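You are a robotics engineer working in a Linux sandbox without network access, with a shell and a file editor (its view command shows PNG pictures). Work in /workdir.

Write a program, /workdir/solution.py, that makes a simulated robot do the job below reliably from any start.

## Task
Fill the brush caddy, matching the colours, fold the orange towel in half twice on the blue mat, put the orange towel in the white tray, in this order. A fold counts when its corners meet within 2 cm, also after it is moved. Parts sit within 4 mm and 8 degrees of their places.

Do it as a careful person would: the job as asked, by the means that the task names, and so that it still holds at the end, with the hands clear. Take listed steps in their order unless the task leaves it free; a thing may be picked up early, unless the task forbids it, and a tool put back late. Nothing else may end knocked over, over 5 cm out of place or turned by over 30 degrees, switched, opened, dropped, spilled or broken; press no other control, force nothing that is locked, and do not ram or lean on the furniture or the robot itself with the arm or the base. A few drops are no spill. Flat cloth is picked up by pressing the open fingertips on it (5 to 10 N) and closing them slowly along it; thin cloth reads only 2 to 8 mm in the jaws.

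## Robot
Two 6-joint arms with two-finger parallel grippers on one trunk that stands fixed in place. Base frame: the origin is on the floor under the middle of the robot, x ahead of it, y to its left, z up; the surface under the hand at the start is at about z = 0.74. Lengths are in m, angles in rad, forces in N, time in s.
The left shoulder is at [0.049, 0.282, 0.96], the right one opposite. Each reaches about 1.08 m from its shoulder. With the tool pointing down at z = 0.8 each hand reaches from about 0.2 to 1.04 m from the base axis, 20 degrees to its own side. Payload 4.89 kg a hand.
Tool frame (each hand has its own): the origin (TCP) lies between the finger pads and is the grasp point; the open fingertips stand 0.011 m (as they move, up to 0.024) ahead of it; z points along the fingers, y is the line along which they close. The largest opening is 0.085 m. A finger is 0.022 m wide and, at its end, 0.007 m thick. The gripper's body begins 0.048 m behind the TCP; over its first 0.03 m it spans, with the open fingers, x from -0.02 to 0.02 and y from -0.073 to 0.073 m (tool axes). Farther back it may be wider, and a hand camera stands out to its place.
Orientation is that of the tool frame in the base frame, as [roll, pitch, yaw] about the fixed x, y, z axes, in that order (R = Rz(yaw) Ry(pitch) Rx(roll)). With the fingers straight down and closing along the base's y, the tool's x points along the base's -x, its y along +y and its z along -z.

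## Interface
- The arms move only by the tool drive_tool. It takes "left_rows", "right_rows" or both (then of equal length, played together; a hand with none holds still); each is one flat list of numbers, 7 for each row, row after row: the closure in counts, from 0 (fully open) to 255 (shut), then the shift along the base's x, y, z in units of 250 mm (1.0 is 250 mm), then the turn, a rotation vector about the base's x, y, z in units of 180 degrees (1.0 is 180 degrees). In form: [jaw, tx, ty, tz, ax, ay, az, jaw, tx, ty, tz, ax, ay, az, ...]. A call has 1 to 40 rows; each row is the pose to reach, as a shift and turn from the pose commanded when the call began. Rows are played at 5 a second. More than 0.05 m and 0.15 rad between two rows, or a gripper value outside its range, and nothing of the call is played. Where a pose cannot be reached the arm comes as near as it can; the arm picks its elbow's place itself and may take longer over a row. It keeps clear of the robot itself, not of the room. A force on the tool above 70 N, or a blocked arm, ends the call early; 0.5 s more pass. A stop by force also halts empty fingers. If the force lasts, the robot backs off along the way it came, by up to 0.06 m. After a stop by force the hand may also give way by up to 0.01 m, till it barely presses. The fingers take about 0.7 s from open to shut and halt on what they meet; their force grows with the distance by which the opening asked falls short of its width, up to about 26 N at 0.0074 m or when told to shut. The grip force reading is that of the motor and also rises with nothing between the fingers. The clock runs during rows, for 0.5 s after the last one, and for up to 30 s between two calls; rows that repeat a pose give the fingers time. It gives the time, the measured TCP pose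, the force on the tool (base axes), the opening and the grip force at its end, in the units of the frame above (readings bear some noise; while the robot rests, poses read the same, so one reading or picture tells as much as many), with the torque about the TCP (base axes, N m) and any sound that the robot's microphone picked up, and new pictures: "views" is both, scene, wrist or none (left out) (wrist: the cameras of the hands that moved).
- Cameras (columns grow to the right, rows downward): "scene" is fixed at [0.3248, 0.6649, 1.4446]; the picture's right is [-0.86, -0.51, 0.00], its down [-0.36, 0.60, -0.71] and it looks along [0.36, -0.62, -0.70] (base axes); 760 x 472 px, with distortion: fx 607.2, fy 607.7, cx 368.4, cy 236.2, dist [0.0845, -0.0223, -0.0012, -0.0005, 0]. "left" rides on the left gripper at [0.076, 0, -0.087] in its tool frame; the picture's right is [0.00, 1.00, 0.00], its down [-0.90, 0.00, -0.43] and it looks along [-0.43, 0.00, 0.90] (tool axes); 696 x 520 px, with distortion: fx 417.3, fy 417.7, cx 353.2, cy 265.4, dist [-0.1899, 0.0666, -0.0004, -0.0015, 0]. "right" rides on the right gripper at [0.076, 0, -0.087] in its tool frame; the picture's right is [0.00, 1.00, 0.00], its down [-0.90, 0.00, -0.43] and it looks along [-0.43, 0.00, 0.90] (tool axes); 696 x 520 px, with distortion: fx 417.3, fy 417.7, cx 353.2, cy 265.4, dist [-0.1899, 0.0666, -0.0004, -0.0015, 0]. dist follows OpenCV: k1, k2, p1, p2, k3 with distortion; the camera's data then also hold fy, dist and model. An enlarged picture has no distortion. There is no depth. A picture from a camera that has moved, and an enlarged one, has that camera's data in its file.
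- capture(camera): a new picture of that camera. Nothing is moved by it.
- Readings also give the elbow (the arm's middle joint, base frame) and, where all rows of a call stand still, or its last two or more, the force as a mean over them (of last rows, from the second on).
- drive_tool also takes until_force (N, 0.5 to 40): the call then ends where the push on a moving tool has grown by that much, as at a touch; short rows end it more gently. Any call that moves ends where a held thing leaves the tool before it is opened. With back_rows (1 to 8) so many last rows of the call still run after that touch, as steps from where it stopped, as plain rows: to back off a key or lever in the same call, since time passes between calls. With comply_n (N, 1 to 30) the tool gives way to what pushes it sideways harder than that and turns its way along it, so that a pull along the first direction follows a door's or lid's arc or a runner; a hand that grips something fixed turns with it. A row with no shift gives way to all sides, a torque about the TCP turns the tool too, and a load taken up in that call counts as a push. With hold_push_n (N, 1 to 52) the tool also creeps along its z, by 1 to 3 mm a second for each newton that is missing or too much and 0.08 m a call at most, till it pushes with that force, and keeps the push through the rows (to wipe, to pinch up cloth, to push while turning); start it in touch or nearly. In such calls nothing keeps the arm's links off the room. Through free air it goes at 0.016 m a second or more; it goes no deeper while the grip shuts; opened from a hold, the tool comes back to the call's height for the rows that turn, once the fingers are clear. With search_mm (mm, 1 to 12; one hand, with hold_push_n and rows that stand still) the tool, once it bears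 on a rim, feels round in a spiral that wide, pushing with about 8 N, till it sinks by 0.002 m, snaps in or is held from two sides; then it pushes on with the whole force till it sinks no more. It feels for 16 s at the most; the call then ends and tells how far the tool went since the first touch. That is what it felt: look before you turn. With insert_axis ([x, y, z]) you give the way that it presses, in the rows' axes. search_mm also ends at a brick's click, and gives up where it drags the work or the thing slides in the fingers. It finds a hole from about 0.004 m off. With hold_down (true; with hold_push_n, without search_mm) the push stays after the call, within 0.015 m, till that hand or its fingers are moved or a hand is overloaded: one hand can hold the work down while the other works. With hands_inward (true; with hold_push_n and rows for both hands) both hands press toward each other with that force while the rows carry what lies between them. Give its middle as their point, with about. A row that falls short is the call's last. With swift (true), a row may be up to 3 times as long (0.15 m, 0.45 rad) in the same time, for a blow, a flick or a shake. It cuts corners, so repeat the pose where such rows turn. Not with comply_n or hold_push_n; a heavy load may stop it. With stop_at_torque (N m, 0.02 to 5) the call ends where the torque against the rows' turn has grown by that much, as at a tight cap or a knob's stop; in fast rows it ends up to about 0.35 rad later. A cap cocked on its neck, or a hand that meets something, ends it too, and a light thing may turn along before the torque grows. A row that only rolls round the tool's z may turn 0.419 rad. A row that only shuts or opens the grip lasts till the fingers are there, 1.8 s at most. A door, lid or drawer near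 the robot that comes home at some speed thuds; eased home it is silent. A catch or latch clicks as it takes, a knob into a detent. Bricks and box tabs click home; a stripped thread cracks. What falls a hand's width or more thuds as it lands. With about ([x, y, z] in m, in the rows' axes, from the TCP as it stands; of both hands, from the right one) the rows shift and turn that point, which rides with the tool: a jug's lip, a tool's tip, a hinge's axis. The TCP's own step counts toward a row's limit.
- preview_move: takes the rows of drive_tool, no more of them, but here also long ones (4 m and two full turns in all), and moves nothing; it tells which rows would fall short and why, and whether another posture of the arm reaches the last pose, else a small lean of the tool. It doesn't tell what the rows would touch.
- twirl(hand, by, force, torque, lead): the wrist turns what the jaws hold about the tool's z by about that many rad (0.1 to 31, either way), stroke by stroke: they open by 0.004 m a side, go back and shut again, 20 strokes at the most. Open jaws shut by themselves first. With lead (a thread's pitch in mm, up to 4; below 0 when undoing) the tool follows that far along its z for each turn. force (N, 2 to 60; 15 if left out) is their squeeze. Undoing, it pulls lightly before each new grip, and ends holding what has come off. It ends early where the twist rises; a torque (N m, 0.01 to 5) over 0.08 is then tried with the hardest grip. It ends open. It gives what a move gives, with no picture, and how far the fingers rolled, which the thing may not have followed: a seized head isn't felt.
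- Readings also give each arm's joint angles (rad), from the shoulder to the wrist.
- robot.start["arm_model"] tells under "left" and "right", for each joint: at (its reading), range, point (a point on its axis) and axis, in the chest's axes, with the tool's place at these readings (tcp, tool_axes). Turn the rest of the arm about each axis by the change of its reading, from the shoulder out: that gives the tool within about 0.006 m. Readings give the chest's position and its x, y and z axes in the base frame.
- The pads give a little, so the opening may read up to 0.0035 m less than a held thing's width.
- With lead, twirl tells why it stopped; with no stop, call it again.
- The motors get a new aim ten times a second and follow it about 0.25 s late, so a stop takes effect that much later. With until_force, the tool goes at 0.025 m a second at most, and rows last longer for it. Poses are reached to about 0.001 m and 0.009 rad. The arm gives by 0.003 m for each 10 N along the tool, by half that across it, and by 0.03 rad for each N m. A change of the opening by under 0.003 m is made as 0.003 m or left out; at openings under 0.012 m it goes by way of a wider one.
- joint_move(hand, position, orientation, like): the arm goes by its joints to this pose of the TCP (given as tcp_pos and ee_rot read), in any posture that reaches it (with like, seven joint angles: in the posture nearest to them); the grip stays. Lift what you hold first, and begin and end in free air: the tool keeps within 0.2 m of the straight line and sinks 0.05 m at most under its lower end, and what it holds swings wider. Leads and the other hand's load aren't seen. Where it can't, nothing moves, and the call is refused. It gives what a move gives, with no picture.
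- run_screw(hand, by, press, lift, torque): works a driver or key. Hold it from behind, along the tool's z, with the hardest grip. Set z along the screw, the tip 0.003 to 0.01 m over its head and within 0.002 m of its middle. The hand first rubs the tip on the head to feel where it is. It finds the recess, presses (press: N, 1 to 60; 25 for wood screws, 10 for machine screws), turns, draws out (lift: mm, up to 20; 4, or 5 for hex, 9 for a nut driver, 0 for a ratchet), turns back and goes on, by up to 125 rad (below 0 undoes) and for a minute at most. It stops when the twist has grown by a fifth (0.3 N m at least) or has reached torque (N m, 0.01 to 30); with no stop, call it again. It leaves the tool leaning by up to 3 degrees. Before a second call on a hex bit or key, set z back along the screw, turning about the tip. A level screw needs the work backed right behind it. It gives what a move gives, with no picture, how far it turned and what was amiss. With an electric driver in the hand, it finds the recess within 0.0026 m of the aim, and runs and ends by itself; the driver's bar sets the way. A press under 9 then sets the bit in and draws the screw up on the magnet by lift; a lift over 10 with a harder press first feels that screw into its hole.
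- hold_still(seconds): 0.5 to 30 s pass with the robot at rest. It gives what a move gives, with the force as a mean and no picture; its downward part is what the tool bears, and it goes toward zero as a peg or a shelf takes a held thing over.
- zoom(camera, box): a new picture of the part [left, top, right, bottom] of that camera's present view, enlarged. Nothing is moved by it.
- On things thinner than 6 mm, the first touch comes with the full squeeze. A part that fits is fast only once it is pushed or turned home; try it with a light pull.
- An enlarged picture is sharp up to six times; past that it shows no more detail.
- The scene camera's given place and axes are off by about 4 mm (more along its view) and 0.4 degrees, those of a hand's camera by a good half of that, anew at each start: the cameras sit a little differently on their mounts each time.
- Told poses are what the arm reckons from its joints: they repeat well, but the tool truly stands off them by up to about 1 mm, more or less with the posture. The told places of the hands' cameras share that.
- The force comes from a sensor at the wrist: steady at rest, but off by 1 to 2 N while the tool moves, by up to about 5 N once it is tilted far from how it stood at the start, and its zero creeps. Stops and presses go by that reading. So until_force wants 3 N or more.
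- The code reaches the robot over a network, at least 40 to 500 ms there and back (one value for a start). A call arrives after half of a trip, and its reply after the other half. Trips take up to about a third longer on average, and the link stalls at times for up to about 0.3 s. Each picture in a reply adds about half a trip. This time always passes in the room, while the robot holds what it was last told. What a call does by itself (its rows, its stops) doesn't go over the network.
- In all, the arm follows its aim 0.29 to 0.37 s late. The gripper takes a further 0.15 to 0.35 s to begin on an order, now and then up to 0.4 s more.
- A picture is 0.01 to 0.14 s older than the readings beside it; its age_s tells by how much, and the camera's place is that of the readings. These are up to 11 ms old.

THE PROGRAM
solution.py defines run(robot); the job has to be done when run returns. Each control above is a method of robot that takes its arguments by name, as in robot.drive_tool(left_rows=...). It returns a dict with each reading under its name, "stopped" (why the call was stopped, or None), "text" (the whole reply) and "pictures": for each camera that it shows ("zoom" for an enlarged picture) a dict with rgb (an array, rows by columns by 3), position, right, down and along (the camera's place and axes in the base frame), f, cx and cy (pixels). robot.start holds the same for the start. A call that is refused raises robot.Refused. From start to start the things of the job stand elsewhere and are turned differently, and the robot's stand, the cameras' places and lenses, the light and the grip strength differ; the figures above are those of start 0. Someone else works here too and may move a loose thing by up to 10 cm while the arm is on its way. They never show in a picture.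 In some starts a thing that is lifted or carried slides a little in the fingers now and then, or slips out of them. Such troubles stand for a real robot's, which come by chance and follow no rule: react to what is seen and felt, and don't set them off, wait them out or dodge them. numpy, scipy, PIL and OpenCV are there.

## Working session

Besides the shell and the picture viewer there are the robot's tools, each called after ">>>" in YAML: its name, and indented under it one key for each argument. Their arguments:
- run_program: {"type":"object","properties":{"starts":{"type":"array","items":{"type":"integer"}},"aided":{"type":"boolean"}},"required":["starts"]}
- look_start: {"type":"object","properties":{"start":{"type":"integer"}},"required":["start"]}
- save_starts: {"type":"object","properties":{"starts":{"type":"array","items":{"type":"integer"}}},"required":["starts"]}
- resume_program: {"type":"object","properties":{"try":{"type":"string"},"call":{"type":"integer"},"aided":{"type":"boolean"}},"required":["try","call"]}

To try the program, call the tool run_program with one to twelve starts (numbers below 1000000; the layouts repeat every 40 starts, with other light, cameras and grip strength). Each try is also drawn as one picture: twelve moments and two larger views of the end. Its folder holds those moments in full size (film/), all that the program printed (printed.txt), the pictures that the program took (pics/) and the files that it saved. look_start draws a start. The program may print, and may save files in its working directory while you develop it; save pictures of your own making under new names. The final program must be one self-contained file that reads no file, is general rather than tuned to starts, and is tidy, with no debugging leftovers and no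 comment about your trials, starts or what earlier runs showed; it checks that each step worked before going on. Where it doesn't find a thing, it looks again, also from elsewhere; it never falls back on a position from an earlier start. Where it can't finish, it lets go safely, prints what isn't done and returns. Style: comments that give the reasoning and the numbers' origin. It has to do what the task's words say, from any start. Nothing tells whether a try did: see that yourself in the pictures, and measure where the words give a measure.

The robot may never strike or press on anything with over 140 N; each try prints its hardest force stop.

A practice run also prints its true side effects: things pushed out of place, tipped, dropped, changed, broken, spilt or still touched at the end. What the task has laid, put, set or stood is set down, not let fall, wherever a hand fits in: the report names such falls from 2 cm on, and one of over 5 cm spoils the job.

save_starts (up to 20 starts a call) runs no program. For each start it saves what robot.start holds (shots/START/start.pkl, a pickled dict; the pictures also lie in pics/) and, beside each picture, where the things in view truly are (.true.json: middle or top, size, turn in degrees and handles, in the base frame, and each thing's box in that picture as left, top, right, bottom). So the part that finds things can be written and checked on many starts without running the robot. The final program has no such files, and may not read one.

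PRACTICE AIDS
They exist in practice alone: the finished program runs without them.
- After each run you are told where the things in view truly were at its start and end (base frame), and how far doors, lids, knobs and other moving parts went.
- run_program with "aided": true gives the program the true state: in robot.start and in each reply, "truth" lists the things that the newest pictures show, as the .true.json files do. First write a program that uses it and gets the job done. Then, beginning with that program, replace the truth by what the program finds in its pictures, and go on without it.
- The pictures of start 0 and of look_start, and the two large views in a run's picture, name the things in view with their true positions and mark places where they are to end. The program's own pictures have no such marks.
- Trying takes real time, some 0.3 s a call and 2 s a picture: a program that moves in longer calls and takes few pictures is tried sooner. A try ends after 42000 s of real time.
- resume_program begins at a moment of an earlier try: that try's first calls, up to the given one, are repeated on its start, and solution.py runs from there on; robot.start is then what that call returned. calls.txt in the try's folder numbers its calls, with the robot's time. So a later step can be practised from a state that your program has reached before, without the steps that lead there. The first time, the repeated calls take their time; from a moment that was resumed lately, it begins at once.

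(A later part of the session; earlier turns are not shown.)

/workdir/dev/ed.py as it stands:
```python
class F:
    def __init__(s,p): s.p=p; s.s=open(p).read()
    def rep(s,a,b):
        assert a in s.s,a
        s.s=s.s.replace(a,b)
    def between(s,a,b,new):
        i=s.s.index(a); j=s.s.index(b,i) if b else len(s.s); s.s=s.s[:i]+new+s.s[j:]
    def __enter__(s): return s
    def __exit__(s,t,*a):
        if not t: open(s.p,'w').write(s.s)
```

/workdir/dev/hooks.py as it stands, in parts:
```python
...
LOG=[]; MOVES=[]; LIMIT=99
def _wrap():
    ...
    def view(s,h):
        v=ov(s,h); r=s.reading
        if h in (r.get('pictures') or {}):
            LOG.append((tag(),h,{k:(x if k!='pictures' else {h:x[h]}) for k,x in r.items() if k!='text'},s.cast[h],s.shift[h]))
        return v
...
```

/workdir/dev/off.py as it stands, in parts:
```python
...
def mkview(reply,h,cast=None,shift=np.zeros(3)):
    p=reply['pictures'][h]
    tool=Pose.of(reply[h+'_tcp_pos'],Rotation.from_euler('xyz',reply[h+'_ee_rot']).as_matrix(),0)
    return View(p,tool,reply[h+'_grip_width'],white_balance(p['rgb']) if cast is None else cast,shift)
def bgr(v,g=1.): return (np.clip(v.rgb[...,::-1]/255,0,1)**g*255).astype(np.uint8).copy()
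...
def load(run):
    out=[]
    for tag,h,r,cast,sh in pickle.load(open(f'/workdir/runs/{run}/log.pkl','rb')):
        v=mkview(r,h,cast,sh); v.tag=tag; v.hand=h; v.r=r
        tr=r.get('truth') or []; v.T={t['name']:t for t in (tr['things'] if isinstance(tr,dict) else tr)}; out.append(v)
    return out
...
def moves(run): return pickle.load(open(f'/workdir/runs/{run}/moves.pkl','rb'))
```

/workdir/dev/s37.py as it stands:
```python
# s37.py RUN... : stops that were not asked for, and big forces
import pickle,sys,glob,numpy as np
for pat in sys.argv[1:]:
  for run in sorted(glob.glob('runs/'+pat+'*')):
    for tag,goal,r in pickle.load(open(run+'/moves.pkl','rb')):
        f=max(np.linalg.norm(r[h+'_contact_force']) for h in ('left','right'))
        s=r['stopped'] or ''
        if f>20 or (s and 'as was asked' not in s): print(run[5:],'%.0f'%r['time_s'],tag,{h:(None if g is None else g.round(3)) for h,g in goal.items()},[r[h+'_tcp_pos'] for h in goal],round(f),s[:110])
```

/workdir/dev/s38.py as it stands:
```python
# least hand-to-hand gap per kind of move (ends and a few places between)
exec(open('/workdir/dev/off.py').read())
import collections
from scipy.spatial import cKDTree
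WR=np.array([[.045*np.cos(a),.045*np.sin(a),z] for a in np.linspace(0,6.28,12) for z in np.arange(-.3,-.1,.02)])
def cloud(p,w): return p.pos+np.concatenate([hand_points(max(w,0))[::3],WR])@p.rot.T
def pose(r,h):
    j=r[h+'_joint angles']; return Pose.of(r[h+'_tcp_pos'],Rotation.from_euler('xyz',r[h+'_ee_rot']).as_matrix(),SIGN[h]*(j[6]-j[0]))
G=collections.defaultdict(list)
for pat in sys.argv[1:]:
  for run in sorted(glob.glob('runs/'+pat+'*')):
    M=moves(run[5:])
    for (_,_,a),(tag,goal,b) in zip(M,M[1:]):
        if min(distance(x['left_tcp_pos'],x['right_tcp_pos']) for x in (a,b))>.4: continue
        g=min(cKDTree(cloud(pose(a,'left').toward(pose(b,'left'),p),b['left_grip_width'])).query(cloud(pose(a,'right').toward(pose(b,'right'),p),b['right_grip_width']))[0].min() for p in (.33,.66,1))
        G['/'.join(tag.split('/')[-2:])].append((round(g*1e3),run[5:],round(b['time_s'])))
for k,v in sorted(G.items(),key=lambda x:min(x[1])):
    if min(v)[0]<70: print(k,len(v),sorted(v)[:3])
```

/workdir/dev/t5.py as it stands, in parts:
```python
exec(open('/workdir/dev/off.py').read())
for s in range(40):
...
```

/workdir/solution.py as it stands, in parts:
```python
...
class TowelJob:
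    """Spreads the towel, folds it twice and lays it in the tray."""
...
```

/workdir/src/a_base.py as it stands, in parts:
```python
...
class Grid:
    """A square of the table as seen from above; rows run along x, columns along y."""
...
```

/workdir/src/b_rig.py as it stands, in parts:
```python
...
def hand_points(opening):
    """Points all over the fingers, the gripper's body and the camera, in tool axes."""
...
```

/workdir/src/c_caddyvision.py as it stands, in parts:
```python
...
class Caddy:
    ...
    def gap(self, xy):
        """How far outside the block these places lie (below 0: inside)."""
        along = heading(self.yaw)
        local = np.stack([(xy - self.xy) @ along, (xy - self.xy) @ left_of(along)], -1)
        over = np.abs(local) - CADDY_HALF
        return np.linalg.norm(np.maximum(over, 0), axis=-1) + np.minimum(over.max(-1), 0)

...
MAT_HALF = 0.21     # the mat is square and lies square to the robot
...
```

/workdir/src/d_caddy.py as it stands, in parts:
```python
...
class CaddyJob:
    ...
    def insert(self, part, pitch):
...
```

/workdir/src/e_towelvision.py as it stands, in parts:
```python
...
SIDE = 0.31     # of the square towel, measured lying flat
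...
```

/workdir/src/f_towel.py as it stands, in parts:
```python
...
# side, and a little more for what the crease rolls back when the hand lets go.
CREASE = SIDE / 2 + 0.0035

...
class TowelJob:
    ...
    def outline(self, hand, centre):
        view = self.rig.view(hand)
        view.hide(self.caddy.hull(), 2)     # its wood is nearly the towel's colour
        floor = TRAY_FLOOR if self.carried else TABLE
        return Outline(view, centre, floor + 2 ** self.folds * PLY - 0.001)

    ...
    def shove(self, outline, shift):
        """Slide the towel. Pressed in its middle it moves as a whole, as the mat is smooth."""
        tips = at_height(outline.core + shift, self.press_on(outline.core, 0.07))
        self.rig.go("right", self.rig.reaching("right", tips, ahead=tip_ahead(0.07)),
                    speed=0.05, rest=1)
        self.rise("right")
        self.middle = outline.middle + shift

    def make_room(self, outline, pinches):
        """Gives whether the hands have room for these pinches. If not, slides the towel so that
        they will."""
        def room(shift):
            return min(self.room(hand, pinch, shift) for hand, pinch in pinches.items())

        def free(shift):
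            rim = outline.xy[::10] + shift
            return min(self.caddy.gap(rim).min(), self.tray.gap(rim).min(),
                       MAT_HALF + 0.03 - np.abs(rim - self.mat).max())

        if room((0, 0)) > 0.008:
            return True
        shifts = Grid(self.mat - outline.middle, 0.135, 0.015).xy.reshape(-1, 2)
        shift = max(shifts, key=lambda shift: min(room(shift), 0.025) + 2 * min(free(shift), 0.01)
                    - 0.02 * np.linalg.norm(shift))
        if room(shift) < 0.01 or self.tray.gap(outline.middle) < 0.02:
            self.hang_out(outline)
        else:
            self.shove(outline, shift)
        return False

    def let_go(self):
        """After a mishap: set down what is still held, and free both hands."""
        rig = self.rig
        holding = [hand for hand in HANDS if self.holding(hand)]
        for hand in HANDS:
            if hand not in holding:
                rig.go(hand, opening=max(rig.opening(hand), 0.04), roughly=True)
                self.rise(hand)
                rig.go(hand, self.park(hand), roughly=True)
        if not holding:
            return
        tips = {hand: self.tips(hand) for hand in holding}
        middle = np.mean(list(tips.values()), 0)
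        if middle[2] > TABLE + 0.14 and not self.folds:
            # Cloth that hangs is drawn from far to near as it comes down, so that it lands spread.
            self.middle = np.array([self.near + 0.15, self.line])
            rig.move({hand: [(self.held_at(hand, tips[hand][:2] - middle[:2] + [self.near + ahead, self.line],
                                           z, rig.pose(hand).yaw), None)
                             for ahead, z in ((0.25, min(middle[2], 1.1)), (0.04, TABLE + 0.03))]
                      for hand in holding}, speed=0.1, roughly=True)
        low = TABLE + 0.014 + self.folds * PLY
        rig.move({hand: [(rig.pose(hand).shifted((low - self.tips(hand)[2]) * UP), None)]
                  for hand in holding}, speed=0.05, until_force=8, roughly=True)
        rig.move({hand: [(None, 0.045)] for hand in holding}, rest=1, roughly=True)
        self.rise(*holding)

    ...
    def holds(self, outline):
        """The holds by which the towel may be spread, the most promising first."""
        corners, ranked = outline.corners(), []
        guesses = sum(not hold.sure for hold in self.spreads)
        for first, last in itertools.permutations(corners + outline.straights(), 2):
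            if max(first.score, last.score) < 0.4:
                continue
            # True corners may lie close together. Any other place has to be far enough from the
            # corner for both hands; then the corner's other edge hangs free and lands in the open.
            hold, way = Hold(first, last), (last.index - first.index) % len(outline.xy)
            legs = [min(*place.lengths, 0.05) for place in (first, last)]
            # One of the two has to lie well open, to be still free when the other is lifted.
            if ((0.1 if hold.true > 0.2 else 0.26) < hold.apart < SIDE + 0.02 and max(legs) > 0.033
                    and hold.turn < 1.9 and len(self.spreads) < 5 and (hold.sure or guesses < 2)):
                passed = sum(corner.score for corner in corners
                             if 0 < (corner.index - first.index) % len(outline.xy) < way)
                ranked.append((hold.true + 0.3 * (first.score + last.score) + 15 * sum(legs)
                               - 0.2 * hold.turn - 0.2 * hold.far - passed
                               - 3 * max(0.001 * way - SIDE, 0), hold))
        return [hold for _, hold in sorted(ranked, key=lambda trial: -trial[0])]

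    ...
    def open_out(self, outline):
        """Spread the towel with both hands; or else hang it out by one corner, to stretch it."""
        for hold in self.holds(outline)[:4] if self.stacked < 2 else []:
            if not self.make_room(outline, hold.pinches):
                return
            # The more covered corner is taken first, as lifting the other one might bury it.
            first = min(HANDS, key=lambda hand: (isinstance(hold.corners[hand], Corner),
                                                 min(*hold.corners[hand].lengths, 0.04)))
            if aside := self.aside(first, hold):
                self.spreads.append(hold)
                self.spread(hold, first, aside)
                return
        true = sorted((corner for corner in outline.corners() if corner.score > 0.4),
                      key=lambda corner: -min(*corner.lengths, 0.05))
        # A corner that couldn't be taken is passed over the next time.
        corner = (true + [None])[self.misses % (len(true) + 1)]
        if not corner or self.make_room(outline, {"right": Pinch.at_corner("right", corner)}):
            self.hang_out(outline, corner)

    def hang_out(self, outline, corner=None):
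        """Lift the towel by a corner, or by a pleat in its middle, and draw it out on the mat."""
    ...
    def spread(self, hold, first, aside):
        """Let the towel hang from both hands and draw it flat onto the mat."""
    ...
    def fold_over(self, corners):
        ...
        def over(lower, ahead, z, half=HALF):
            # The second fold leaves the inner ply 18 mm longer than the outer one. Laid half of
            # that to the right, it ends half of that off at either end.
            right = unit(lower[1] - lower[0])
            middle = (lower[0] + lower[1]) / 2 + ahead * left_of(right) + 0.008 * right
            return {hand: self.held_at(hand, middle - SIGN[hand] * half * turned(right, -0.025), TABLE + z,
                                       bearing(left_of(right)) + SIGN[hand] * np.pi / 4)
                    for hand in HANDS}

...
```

>>> run_program:
  starts: [131,138,120,123,136,141,139,151]
  aided: true

```text
start 131: the program ran to its end; ended at 706 s after 295 calls; force stops 0; side effects: none; picture: runs/067_start131/film.png
truly, at the start (base frame, m): brush caddy middle [0.644, -0.057, 0.758], turned -92.0 degrees; red dauber brush middle [0.762, -0.047, 0.784], turned -76.0 degrees; green dauber brush middle [0.549, -0.017, 0.784], turned 162.0 degrees; yellow dauber brush middle [0.483, -0.036, 0.784], turned 123.0 degrees; black dauber brush middle [0.425, 0.015, 0.784], turned -81.0 degrees; teal bottle middle [0.48, -0.108, 0.79], turned 13.0 degrees; purple bottle middle [0.411, -0.113, 0.79], turned 130.0 degrees; orange towel middle [0.657, -0.364, 0.761], its own corners [[0.581, -0.29, 0.743], [0.593, -0.407, 0.743], [0.685, -0.491, 0.744], [0.615, -0.305, 0.784]], 27% lying open; blue mat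 top [0.595, -0.38, 0.74], turned 90.0 degrees; tray top [0.555, -0.73, 0.744], turned -90.0 degrees; white tray middle [0.555, -0.73, 0.755], turned -90.0 degrees
truly, at the end (base frame, m): brush caddy middle [0.647, -0.055, 0.758], turned -94.0 degrees; red dauber brush middle [0.622, 0.002, 0.792], turned -83.0 degrees; green dauber brush middle [0.618, -0.054, 0.792], turned 115.0 degrees; yellow dauber brush middle [0.615, -0.109, 0.792], turned 103.0 degrees; black dauber brush middle [0.675, -0.058, 0.792], turned -41.0 degrees; teal bottle middle [0.678, -0.001, 0.798], turned 2.0 degrees; purple bottle middle [0.67, -0.114, 0.798], turned 140.0 degrees; orange towel middle [0.545, -0.727, 0.756], its own corners [[0.484, -0.645, 0.769], [0.471, -0.641, 0.76], [0.473, -0.651, 0.749], [0.486, -0.654, 0.747]], 28% lying open; blue mat top [0.595, -0.38, 0.74], turned 90.0 degrees; tray top [0.555, -0.73, 0.744], turned -90.0 degrees; white tray middle [0.555, -0.73, 0.755], turned -90.0 degrees
t228 open 0.27 152x221 0.76 | shove [-0.06  0.08] t245 open 0.3 159x234 0.76 | spread 1 2  t300 open 1.0 318x316 0.96 | t338 f1 (-2,-18)(1,4) | t380 f2 (3,11)(-2,-6)(-1,-1)(-1,-5) max 18 est 21 | The folds are not neat; opening the towel again
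t384 open 0.27 163x169 0.95 | hang 1 peel3+ t417 open 0.66 417x229 0.67 | spread 0 X  the hands would meet; looking again
t460 open 0.68 307x312 0.69 | spread 0 X  t514 open 0.8 314x322 0.78 | spread 0 3 far t570 open 1.0 317x317 0.98 | shove [-0.02  0.01] t586 open 0.99 314x317 0.96 | t624 f1 (-5,-10)(2,-1) | t670 f2 (1,7)(-2,-6)(1,-1)(-1,0) max 13 est 14 | t706 f2 (-3,6)(-7,-8)(3,-6)(6,8) max 20 est 12 | Done: the caddy is filled and the folded towel lies in the tray.

start 138: the program ran to its end; ended at 1023 s after 420 calls; force stops 0; side effects: none; picture: runs/067_start138/film.png
truly, at the start (base frame, m): brush caddy middle [0.551, 0.066, 0.758], turned -11.0 degrees; red dauber brush middle [0.253, 0.104, 0.784], turned -151.0 degrees; green dauber brush middle [0.349, -0.036, 0.784], turned 87.0 degrees; yellow dauber brush middle [0.509, -0.052, 0.784], turned 176.0 degrees; black dauber brush middle [0.273, 0.017, 0.784], turned 76.0 degrees; teal bottle middle [0.288, -0.065, 0.79], turned 22.0 degrees; purple bottle middle [0.392, 0.109, 0.79], turned 157.0 degrees; orange towel middle [0.511, -0.35, 0.761], its own corners [[0.439, -0.264, 0.743], [0.442, -0.385, 0.743], [0.545, -0.486, 0.743], [0.47, -0.297, 0.789]], 27% lying open; blue mat top [0.445, -0.33, 0.74], turned 90.0 degrees; tray top [0.405, -0.68, 0.744], turned -90.0 degrees; white tray middle [0.405, -0.68, 0.755], turned -90.0 degrees
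truly, at the end (base frame, m): brush caddy middle [0.551, 0.066, 0.758], turned -11.0 degrees; red dauber brush middle [0.491, 0.049, 0.792], turned -134.0 degrees; green dauber brush middle [0.546, 0.04, 0.792], turned 71.0 degrees; yellow dauber brush middle [0.601, 0.029, 0.792], turned -174.0 degrees; black dauber brush middle [0.556, 0.094, 0.792], turned 39.0 degrees; teal bottle middle [0.501, 0.105, 0.798], turned 30.0 degrees; purple bottle middle [0.611, 0.084, 0.798], turned 146.0 degrees; orange towel middle [0.402, -0.673, 0.755], its own corners [[0.329, -0.599, 0.751], [0.338, -0.596, 0.747], [0.338, -0.599, 0.768], [0.323, -0.596, 0.755]], 27% lying open; blue mat top [0.445, -0.33, 0.74], turned 90.0 degrees; tray top [0.405, -0.68, 0.744], turned -90.0 degrees; white tray middle [0.405, -0.68, 0.755], turned -90.0 degrees
stopped in row 5 (left hand): the held thing left the tool; the commanded pose is now the measured one; looking again
t297 open 0.27 231x152 0.74 | spread 1 2  t355 open 0.99 315x317 0.97 | shove [0.03 0.  ] t373 open 0.98 314x318 0.96 | t412 f1 (-1,-15)(-1,4) | t457 f2 (1,11)(0,-2)(-1,-2)(0,-6) max 17 est 20 | The folds are not neat; opening the towel again
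t463 open 0.27 162x165 0.97 | hang 3 peel3+ t500 open 0.46 419x159 0.65 | spread 0 X  t557 open 0.58 323x269 0.65 | shove [-0.02  0.02] t574 open 0.55 311x267 0.66 | shove [-0.02  0.02] t590 open 0.52 291x263 0.66 | spread 0 3 far a hand didn't get where it was sent; looking again
t611 open 0.52 291x262 0.66 | spread 0 3 far a hand didn't get where it was sent; looking again
t631 open 0.52 291x262 0.66 | spread 0 3 far a hand didn't get where it was sent; looking again
t651 open 0.52 291x263 0.66 | spread 0 3 far a hand didn't get where it was sent; looking again
t671 open 0.52 291x262 0.66 | hang 3 t712 open 0.7 427x223 0.72 | spread 3 X  the hands would meet; looking again
t762 open 0.66 291x271 0.82 | spread X 1 far t822 open 0.82 304x320 0.84 | spread 3 0  t880 open 1.0 317x317 0.98 | shove [0.03 0.  ] t898 open 0.99 314x318 0.96 | t937 f1 (-3,-11)(0,-3) | t986 f2 (-3,-1)(-3,2)(3,7)(2,-6) max 13 est 15 | t1023 f2 (2,-3)(-1,6)(2,6)(-1,-9) max 15 est 14 | Done: the caddy is filled and the folded towel lies in the tray.

start 120: the program ran to its end; ended at 843 s after 377 calls; force stops 0; side effects: none; picture: runs/067_start120/film.png
truly, at the start (base frame, m): brush caddy middle [0.693, 0.152, 0.758], turned 3.0 degrees; red dauber brush middle [0.499, 0.161, 0.784], turned 125.0 degrees; green dauber brush middle [0.873, 0.312, 0.784], turned -97.0 degrees; yellow dauber brush middle [0.555, 0.241, 0.784], turned -149.0 degrees; black dauber brush middle [0.946, 0.185, 0.784], turned 174.0 degrees; teal bottle middle [0.586, 0.386, 0.79], turned -17.0 degrees; purple bottle middle [0.56, 0.184, 0.79], turned -91.0 degrees; orange towel middle [0.736, -0.111, 0.759], its own corners [[0.68, -0.012, 0.743], [0.654, -0.122, 0.743], [0.731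, -0.256, 0.743], [0.727, -0.035, 0.777]], 31% lying open; blue mat top [0.695, -0.08, 0.74], turned 90.0 degrees; tray top [0.655, -0.43, 0.744], turned -90.0 degrees; white tray middle [0.655, -0.43, 0.755], turned -90.0 degrees
truly, at the end (base frame, m): brush caddy middle [0.691, 0.15, 0.758], turned 4.0 degrees; red dauber brush middle [0.636, 0.118, 0.792], turned 116.0 degrees; green dauber brush middle [0.693, 0.122, 0.792], turned -110.0 degrees; yellow dauber brush middle [0.748, 0.126, 0.792], turned -120.0 degrees; black dauber brush middle [0.689, 0.178, 0.792], turned 111.0 degrees; teal bottle middle [0.633, 0.174, 0.798], turned -53.0 degrees; purple bottle middle [0.745, 0.182, 0.798], turned -107.0 degrees; orange towel middle [0.65, -0.433, 0.756], its own corners [[0.574, -0.356, 0.751], [0.574, -0.359, 0.768], [0.585, -0.358, 0.77], [0.581, -0.358, 0.747]], 26% lying open; blue mat top [0.695, -0.08, 0.74], turned 90.0 degrees; tray top [0.654, -0.435, 0.744], turned -88.0 degrees; white tray middle [0.654, -0.435, 0.755], turned -88.0 degrees
t196 open 0.31 158x244 0.75 | spread 1 2  t251 open 0.98 317x319 0.96 | t285 f1 (-1,-11)(-3,1) | t323 f2 (2,10)(1,-8)(-5,-1)(0,-2) max 17 est 19 | The folds are not neat; opening the towel again
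t327 open 0.27 162x170 0.95 | hang 0? peel3- peel3+ t368 open 0.3 172x218 0.79 | shove [-0.02 -0.02] t383 open 0.31 176x217 0.79 | hang 2 t416 open 0.38 359x176 0.59 | shove [-0.03  0.03] t429 open 0.39 364x166 0.62 | shove [-0.01  0.02] t442 open 0.39 356x165 0.63 | spread 2 X  t493 open 0.39 187x329 0.63 | spread 2 3 far t543 open 0.91 316x315 0.90 | hang None t584 open 0.26 241x146 0.74 | hang 2 t619 open 0.46 404x177 0.63 | spread 2 X  t668 open 0.93 326x311 0.93 | spread 2 3 far t723 open 1.0 316x320 0.98 | t758 f1 (7,10)(-1,2) | shove [-0.03 -0.03] t771 f1 (7,10)(-1,1) | t811 f2 (-3,-2)(0,-3)(4,8)(-2,-3) max 13 est 16 | t842 f2 (-2,-5)(1,-5)(0,6)(0,2) max 11 est 12 | Done: the caddy is filled and the folded towel lies in the tray.

start 123: the program ran to its end; ended at 448 s after 165 calls; force stops 0; side effects: none; picture: runs/067_start123/film.png
truly, at the start (base frame, m): brush caddy middle [0.803, 0.147, 0.758], turned 131.0 degrees; red dauber brush middle [0.752, 0.34, 0.784], turned -99.0 degrees; green dauber brush middle [0.628, 0.179, 0.784], turned -55.0 degrees; yellow dauber brush middle [0.49, 0.174, 0.784], turned -149.0 degrees; black dauber brush middle [0.633, 0.401, 0.784], turned 138.0 degrees; teal bottle middle [0.548, 0.173, 0.79], turned 146.0 degrees; purple bottle middle [0.539, 0.237, 0.79], turned -153.0 degrees; orange towel middle [0.688, -0.132, 0.759], its own corners [[0.597, -0.069, 0.743], [0.626, -0.185, 0.743], [0.751, -0.257, 0.743], [0.637, -0.077, 0.782]], 29% lying open; blue mat top [0.695, -0.08, 0.74], turned 90.0 degrees; tray top [0.655, -0.43, 0.744], turned -90.0 degrees; white tray middle [0.655, -0.43, 0.755], turned -90.0 degrees
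truly, at the end (base frame, m): brush caddy middle [0.793, 0.153, 0.758], turned 129.0 degrees; red dauber brush middle [0.852, 0.127, 0.792], turned -114.0 degrees; green dauber brush middle [0.815, 0.171, 0.792], turned -57.0 degrees; yellow dauber brush middle [0.779, 0.215, 0.792], turned -176.0 degrees; black dauber brush middle [0.771, 0.134, 0.792], turned 176.0 degrees; teal bottle middle [0.808, 0.091, 0.798], turned -177.0 degrees; purple bottle middle [0.737, 0.178, 0.798], turned -141.0 degrees; orange towel middle [0.652, -0.423, 0.756], its own corners [[0.578, -0.358, 0.77], [0.566, -0.356, 0.753], [0.57, -0.354, 0.748], [0.581, -0.354, 0.747]], 27% lying open; blue mat top [0.695, -0.08, 0.74], turned 90.0 degrees; tray top [0.655, -0.43, 0.744], turned -90.0 degrees; white tray middle [0.655, -0.43, 0.755], turned -90.0 degrees
t272 open 0.29 157x239 0.75 | spread 1 2  t327 open 1.0 319x317 0.97 | t364 f1 (-3,-14)(2,-2) | t413 f2 (4,5)(2,-5)(-1,-1)(-3,2) max 10 est 12 | t447 f2 (2,4)(0,-8)(-2,-4)(-2,7) max 15 est 12 | Done: the caddy is filled and the folded towel lies in the tray.

start 136: the program ran to its end; ended at 1234 s after 481 calls; force stops 0; side effects: none; picture: runs/067_start136/film.png
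truly, at the start (base frame, m): brush caddy middle [0.829, 0.141, 0.758], turned -81.0 degrees; red dauber brush middle [0.624, 0.354, 0.784], turned 154.0 degrees; green dauber brush middle [0.711, 0.254, 0.784], turned 159.0 degrees; yellow dauber brush middle [0.697, 0.153, 0.784], turned 42.0 degrees; black dauber brush middle [0.68, 0.338, 0.784], turned -162.0 degrees; teal bottle middle [0.614, 0.223, 0.79], turned -31.0 degrees; purple bottle middle [0.568, 0.163, 0.79], turned -85.0 degrees; orange towel middle [0.845, -0.115, 0.759], its own corners [[0.796, -0.014, 0.743], [0.762, -0.122, 0.743], [0.825, -0.258, 0.743], [0.844, -0.037, 0.775]], 32% lying open; blue mat top [0.745, -0.08, 0.74], turned 90.0 degrees; tray top [0.705, -0.43, 0.744], turned -90.0 degrees; white tray middle [0.705, -0.43, 0.755], turned -90.0 degrees
truly, at the end (base frame, m): brush caddy middle [0.829, 0.141, 0.758], turned -81.0 degrees; yellow dauber brush middle [0.809, 0.082, 0.792], turned 5.0 degrees; orange towel middle [0.699, -0.425, 0.756], its own corners [[0.626, -0.344, 0.747], [0.638, -0.346, 0.767], [0.624, -0.354, 0.764], [0.619, -0.351, 0.751]], 26% lying open; blue mat top [0.745, -0.08, 0.74], turned 90.0 degrees; tray top [0.705, -0.43, 0.744], turned -90.0 degrees; white tray middle [0.705, -0.43, 0.755], turned -90.0 degrees
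t222 open 0.32 163x241 0.77 | spread 1 2  t279 open 0.97 316x317 0.95 | spread 1 2  t335 open 1.0 318x317 0.98 | t382 f1 (0,-12)(-3,8) | t426 f2 (-1,13)(-1,-5)(-2,-1)(2,-9) max 22 est 19 | The folds are not neat; opening the towel again
t431 open 0.27 162x168 0.96 | hang 0? peel3- peel3- peel2+ t484 open 0.31 174x212 0.81 | hang None t527 open 0.47 402x192 0.59 | spread 3 2 far t586 open 0.51 216x449 0.50 | hang None t624 open 0.28 246x161 0.70 | spread 3 2 far t688 open 0.8 325x295 0.81 | hang None t726 open 0.32 218x196 0.73 | spread 3 2 far t787 open 1.0 316x316 0.96 | t825 f1 (-2,12)(2,0) | t870 f2 (2,-1)(1,-6)(-1,-7)(-3,12) max 19 est 22 | The folds are not neat; opening the towel again
t875 open 0.27 165x166 0.96 | hang 2 the right hand has no room at its corner; looking again
t893 open 0.27 165x166 0.96 | hang None t930 open 0.3 173x248 0.67 | hang 1 peel3- peel3- peel2- peel2+ t990 open 0.55 396x188 0.73 | spread X 3 far t1056 open 0.66 326x262 0.76 | spread 2 3  t1115 open 1.0 320x315 0.97 | t1154 f1 (3,-13)(0,1) | t1198 f2 (0,-6)(-3,11)(4,-1)(0,-5) max 17 est 18 | t1233 f2 (-5,-1)(-3,11)(5,-3)(2,-8) max 20 est 19 | Done: the caddy is filled and the folded towel lies in the tray.

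start 141: the program ran to its end; ended at 370 s after 167 calls; force stops 0; side effects: none; picture: runs/067_start141/film.png
truly, at the start (base frame, m): brush caddy middle [0.779, 0.148, 0.758], turned 103.0 degrees; red dauber brush middle [0.706, 0.307, 0.784], turned -38.0 degrees; green dauber brush middle [0.575, 0.182, 0.784], turned 166.0 degrees; yellow dauber brush middle [0.718, 0.404, 0.784], turned -123.0 degrees; black dauber brush middle [0.581, 0.421, 0.784], turned 110.0 degrees; teal bottle middle [0.837, 0.325, 0.79], turned -163.0 degrees; purple bottle middle [0.652, 0.151, 0.79], turned 22.0 degrees; orange towel middle [0.832, -0.15, 0.76], its own corners [[0.763, -0.07, 0.743], [0.765, -0.19, 0.743], [0.846, -0.282, 0.743], [0.805, -0.067, 0.774]], 28% lying open; blue mat top [0.795, -0.08, 0.74], turned 90.0 degrees; tray top [0.755, -0.43, 0.744], turned -90.0 degrees; white tray middle [0.755, -0.43, 0.755], turned -90.0 degrees
truly, at the end (base frame, m): brush caddy middle [0.779, 0.148, 0.758], turned 103.0 degrees; red dauber brush middle [0.819, 0.099, 0.792], turned -50.0 degrees; green dauber brush middle [0.806, 0.154, 0.792], turned 137.0 degrees; yellow dauber brush middle [0.793, 0.208, 0.792], turned -169.0 degrees; black dauber brush middle [0.751, 0.142, 0.792], turned 117.0 degrees; teal bottle middle [0.763, 0.086, 0.798], turned 173.0 degrees; purple bottle middle [0.739, 0.196, 0.798], turned 16.0 degrees; orange towel middle [0.755, -0.426, 0.755], its own corners [[0.687, -0.354, 0.771], [0.673, -0.353, 0.755], [0.677, -0.354, 0.749], [0.688, -0.352, 0.747]], 26% lying open; blue mat top [0.795, -0.08, 0.74], turned 90.0 degrees; tray top [0.755, -0.43, 0.744], turned -90.0 degrees; white tray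 middle [0.755, -0.43, 0.755], turned -90.0 degrees
t198 open 0.28 152x224 0.78 | shove [-0.03  0.03] t213 open 0.3 168x231 0.75 | spread 1 2  t264 open 0.98 317x317 0.96 | t298 f1 (-1,-17)(0,0) | t339 f2 (2,8)(1,-6)(-1,-1)(-1,-1) max 14 est 16 | t370 f2 (1,6)(0,-8)(1,-4)(-1,7) max 15 est 14 | Done: the caddy is filled and the folded towel lies in the tray.

start 139: the program ran to its end; ended at 405 s after 164 calls; force stops 0; side effects: none; picture: runs/067_start139/film.png
truly, at the start (base frame, m): brush caddy middle [0.954, 0.263, 0.758], turned -68.0 degrees; red dauber brush middle [0.818, 0.292, 0.784], turned -59.0 degrees; green dauber brush middle [0.653, 0.427, 0.784], turned -142.0 degrees; yellow dauber brush middle [0.579, 0.403, 0.784], turned 146.0 degrees; black dauber brush middle [0.584, 0.178, 0.784], turned -13.0 degrees; teal bottle middle [0.661, 0.303, 0.79], turned -35.0 degrees; purple bottle middle [0.568, 0.122, 0.79], turned 54.0 degrees; orange towel middle [0.828, -0.055, 0.759], its own corners [[0.791, 0.053, 0.743], [0.748, -0.053, 0.743], [0.788, -0.191, 0.743], [0.848, 0.031, 0.769]], 30% lying open; blue mat top [0.795, -0.08, 0.74], turned 90.0 degrees; tray top [0.755, -0.43, 0.744], turned -90.0 degrees; white tray middle [0.755, -0.43, 0.755], turned -90.0 degrees
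truly, at the end (base frame, m): brush caddy middle [0.953, 0.264, 0.758], turned -68.0 degrees; red dauber brush middle [0.906, 0.305, 0.792], turned -58.0 degrees; green dauber brush middle [0.927, 0.254, 0.792], turned 172.0 degrees; yellow dauber brush middle [0.948, 0.202, 0.792], turned 95.0 degrees; black dauber brush middle [0.979, 0.275, 0.792], turned 100.0 degrees; teal bottle middle [0.958, 0.327, 0.798], turned -47.0 degrees; purple bottle middle [1.001, 0.223, 0.798], turned 130.0 degrees; orange towel middle [0.754, -0.426, 0.756], its own corners [[0.687, -0.352, 0.768], [0.671, -0.359, 0.764], [0.677, -0.35, 0.752], [0.68, -0.353, 0.747]], 26% lying open; blue mat top [0.795, -0.08, 0.74], turned 90.0 degrees; tray top [0.755, -0.43, 0.744], turned -90.0 degrees; white tray middle [0.755, -0.43, 0.755], turned -90.0 degrees
t226 open 0.3 162x238 0.75 | spread 1 2  t284 open 0.99 317x315 0.96 | t321 f1 (1,-10)(-3,4) | t370 f2 (2,10)(5,-6)(-6,-1)(-2,-4) max 16 est 17 | t405 f2 (-2,8)(6,-8)(-4,-2)(-1,1) max 17 est 15 | Done: the caddy is filled and the folded towel lies in the tray.

start 151: the program ran to its end; ended at 471 s after 192 calls; force stops 0; side effects: none; picture: runs/067_start151/film.png
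truly, at the start (base frame, m): brush caddy middle [0.827, 0.124, 0.758], turned -104.0 degrees; red dauber brush middle [0.545, 0.16, 0.784], turned 64.0 degrees; green dauber brush middle [0.589, 0.049, 0.784], turned 177.0 degrees; yellow dauber brush middle [0.643, 0.144, 0.784], turned -129.0 degrees; black dauber brush middle [0.72, 0.152, 0.784], turned -167.0 degrees; teal bottle middle [0.67, 0.086, 0.79], turned 95.0 degrees; purple bottle middle [0.79, 0.293, 0.79], turned -129.0 degrees; orange towel middle [0.78, -0.261, 0.76], its own corners [[0.71, -0.174, 0.743], [0.705, -0.292, 0.743], [0.803, -0.405, 0.743], [0.752, -0.188, 0.783]], 29% lying open; blue mat top [0.745, -0.18, 0.74], turned 90.0 degrees; tray top [0.705, -0.53, 0.744], turned -90.0 degrees; white tray middle [0.705, -0.53, 0.755], turned -90.0 degrees
truly, at the end (base frame, m): brush caddy middle [0.827, 0.125, 0.758], turned -104.0 degrees; red dauber brush middle [0.812, 0.186, 0.792], turned 75.0 degrees; green dauber brush middle [0.799, 0.131, 0.792], turned 127.0 degrees; yellow dauber brush middle [0.786, 0.077, 0.792], turned -175.0 degrees; black dauber brush middle [0.854, 0.118, 0.792], turned -166.0 degrees; teal bottle middle [0.868, 0.173, 0.798], turned 67.0 degrees; purple bottle middle [0.841, 0.063, 0.798], turned -178.0 degrees; orange towel middle [0.704, -0.53, 0.756], its own corners [[0.642, -0.449, 0.77], [0.629, -0.452, 0.756], [0.628, -0.456, 0.75], [0.637, -0.455, 0.747]], 27% lying open; blue mat top [0.745, -0.18, 0.74], turned 90.0 degrees; tray top [0.705, -0.53, 0.744], turned -90.0 degrees; white tray middle [0.705, -0.53, 0.755], turned -90.0 degrees
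t220 open 0.29 154x245 0.74 | shove [-0.06  0.05] t237 open 0.33 179x248 0.72 | spread 1 2  t295 open 1.0 316x316 0.96 | spread 0 3 far t351 open 1.0 316x318 0.97 | t389 f1 (-2,-12)(5,0) | t436 f2 (-2,12)(-3,-2)(4,-4)(-1,-5) max 17 est 17 | t470 f2 (-4,8)(-1,-5)(3,-6)(2,3) max 16 est 12 | Done: the caddy is filled and the folded towel lies in the tray.
```

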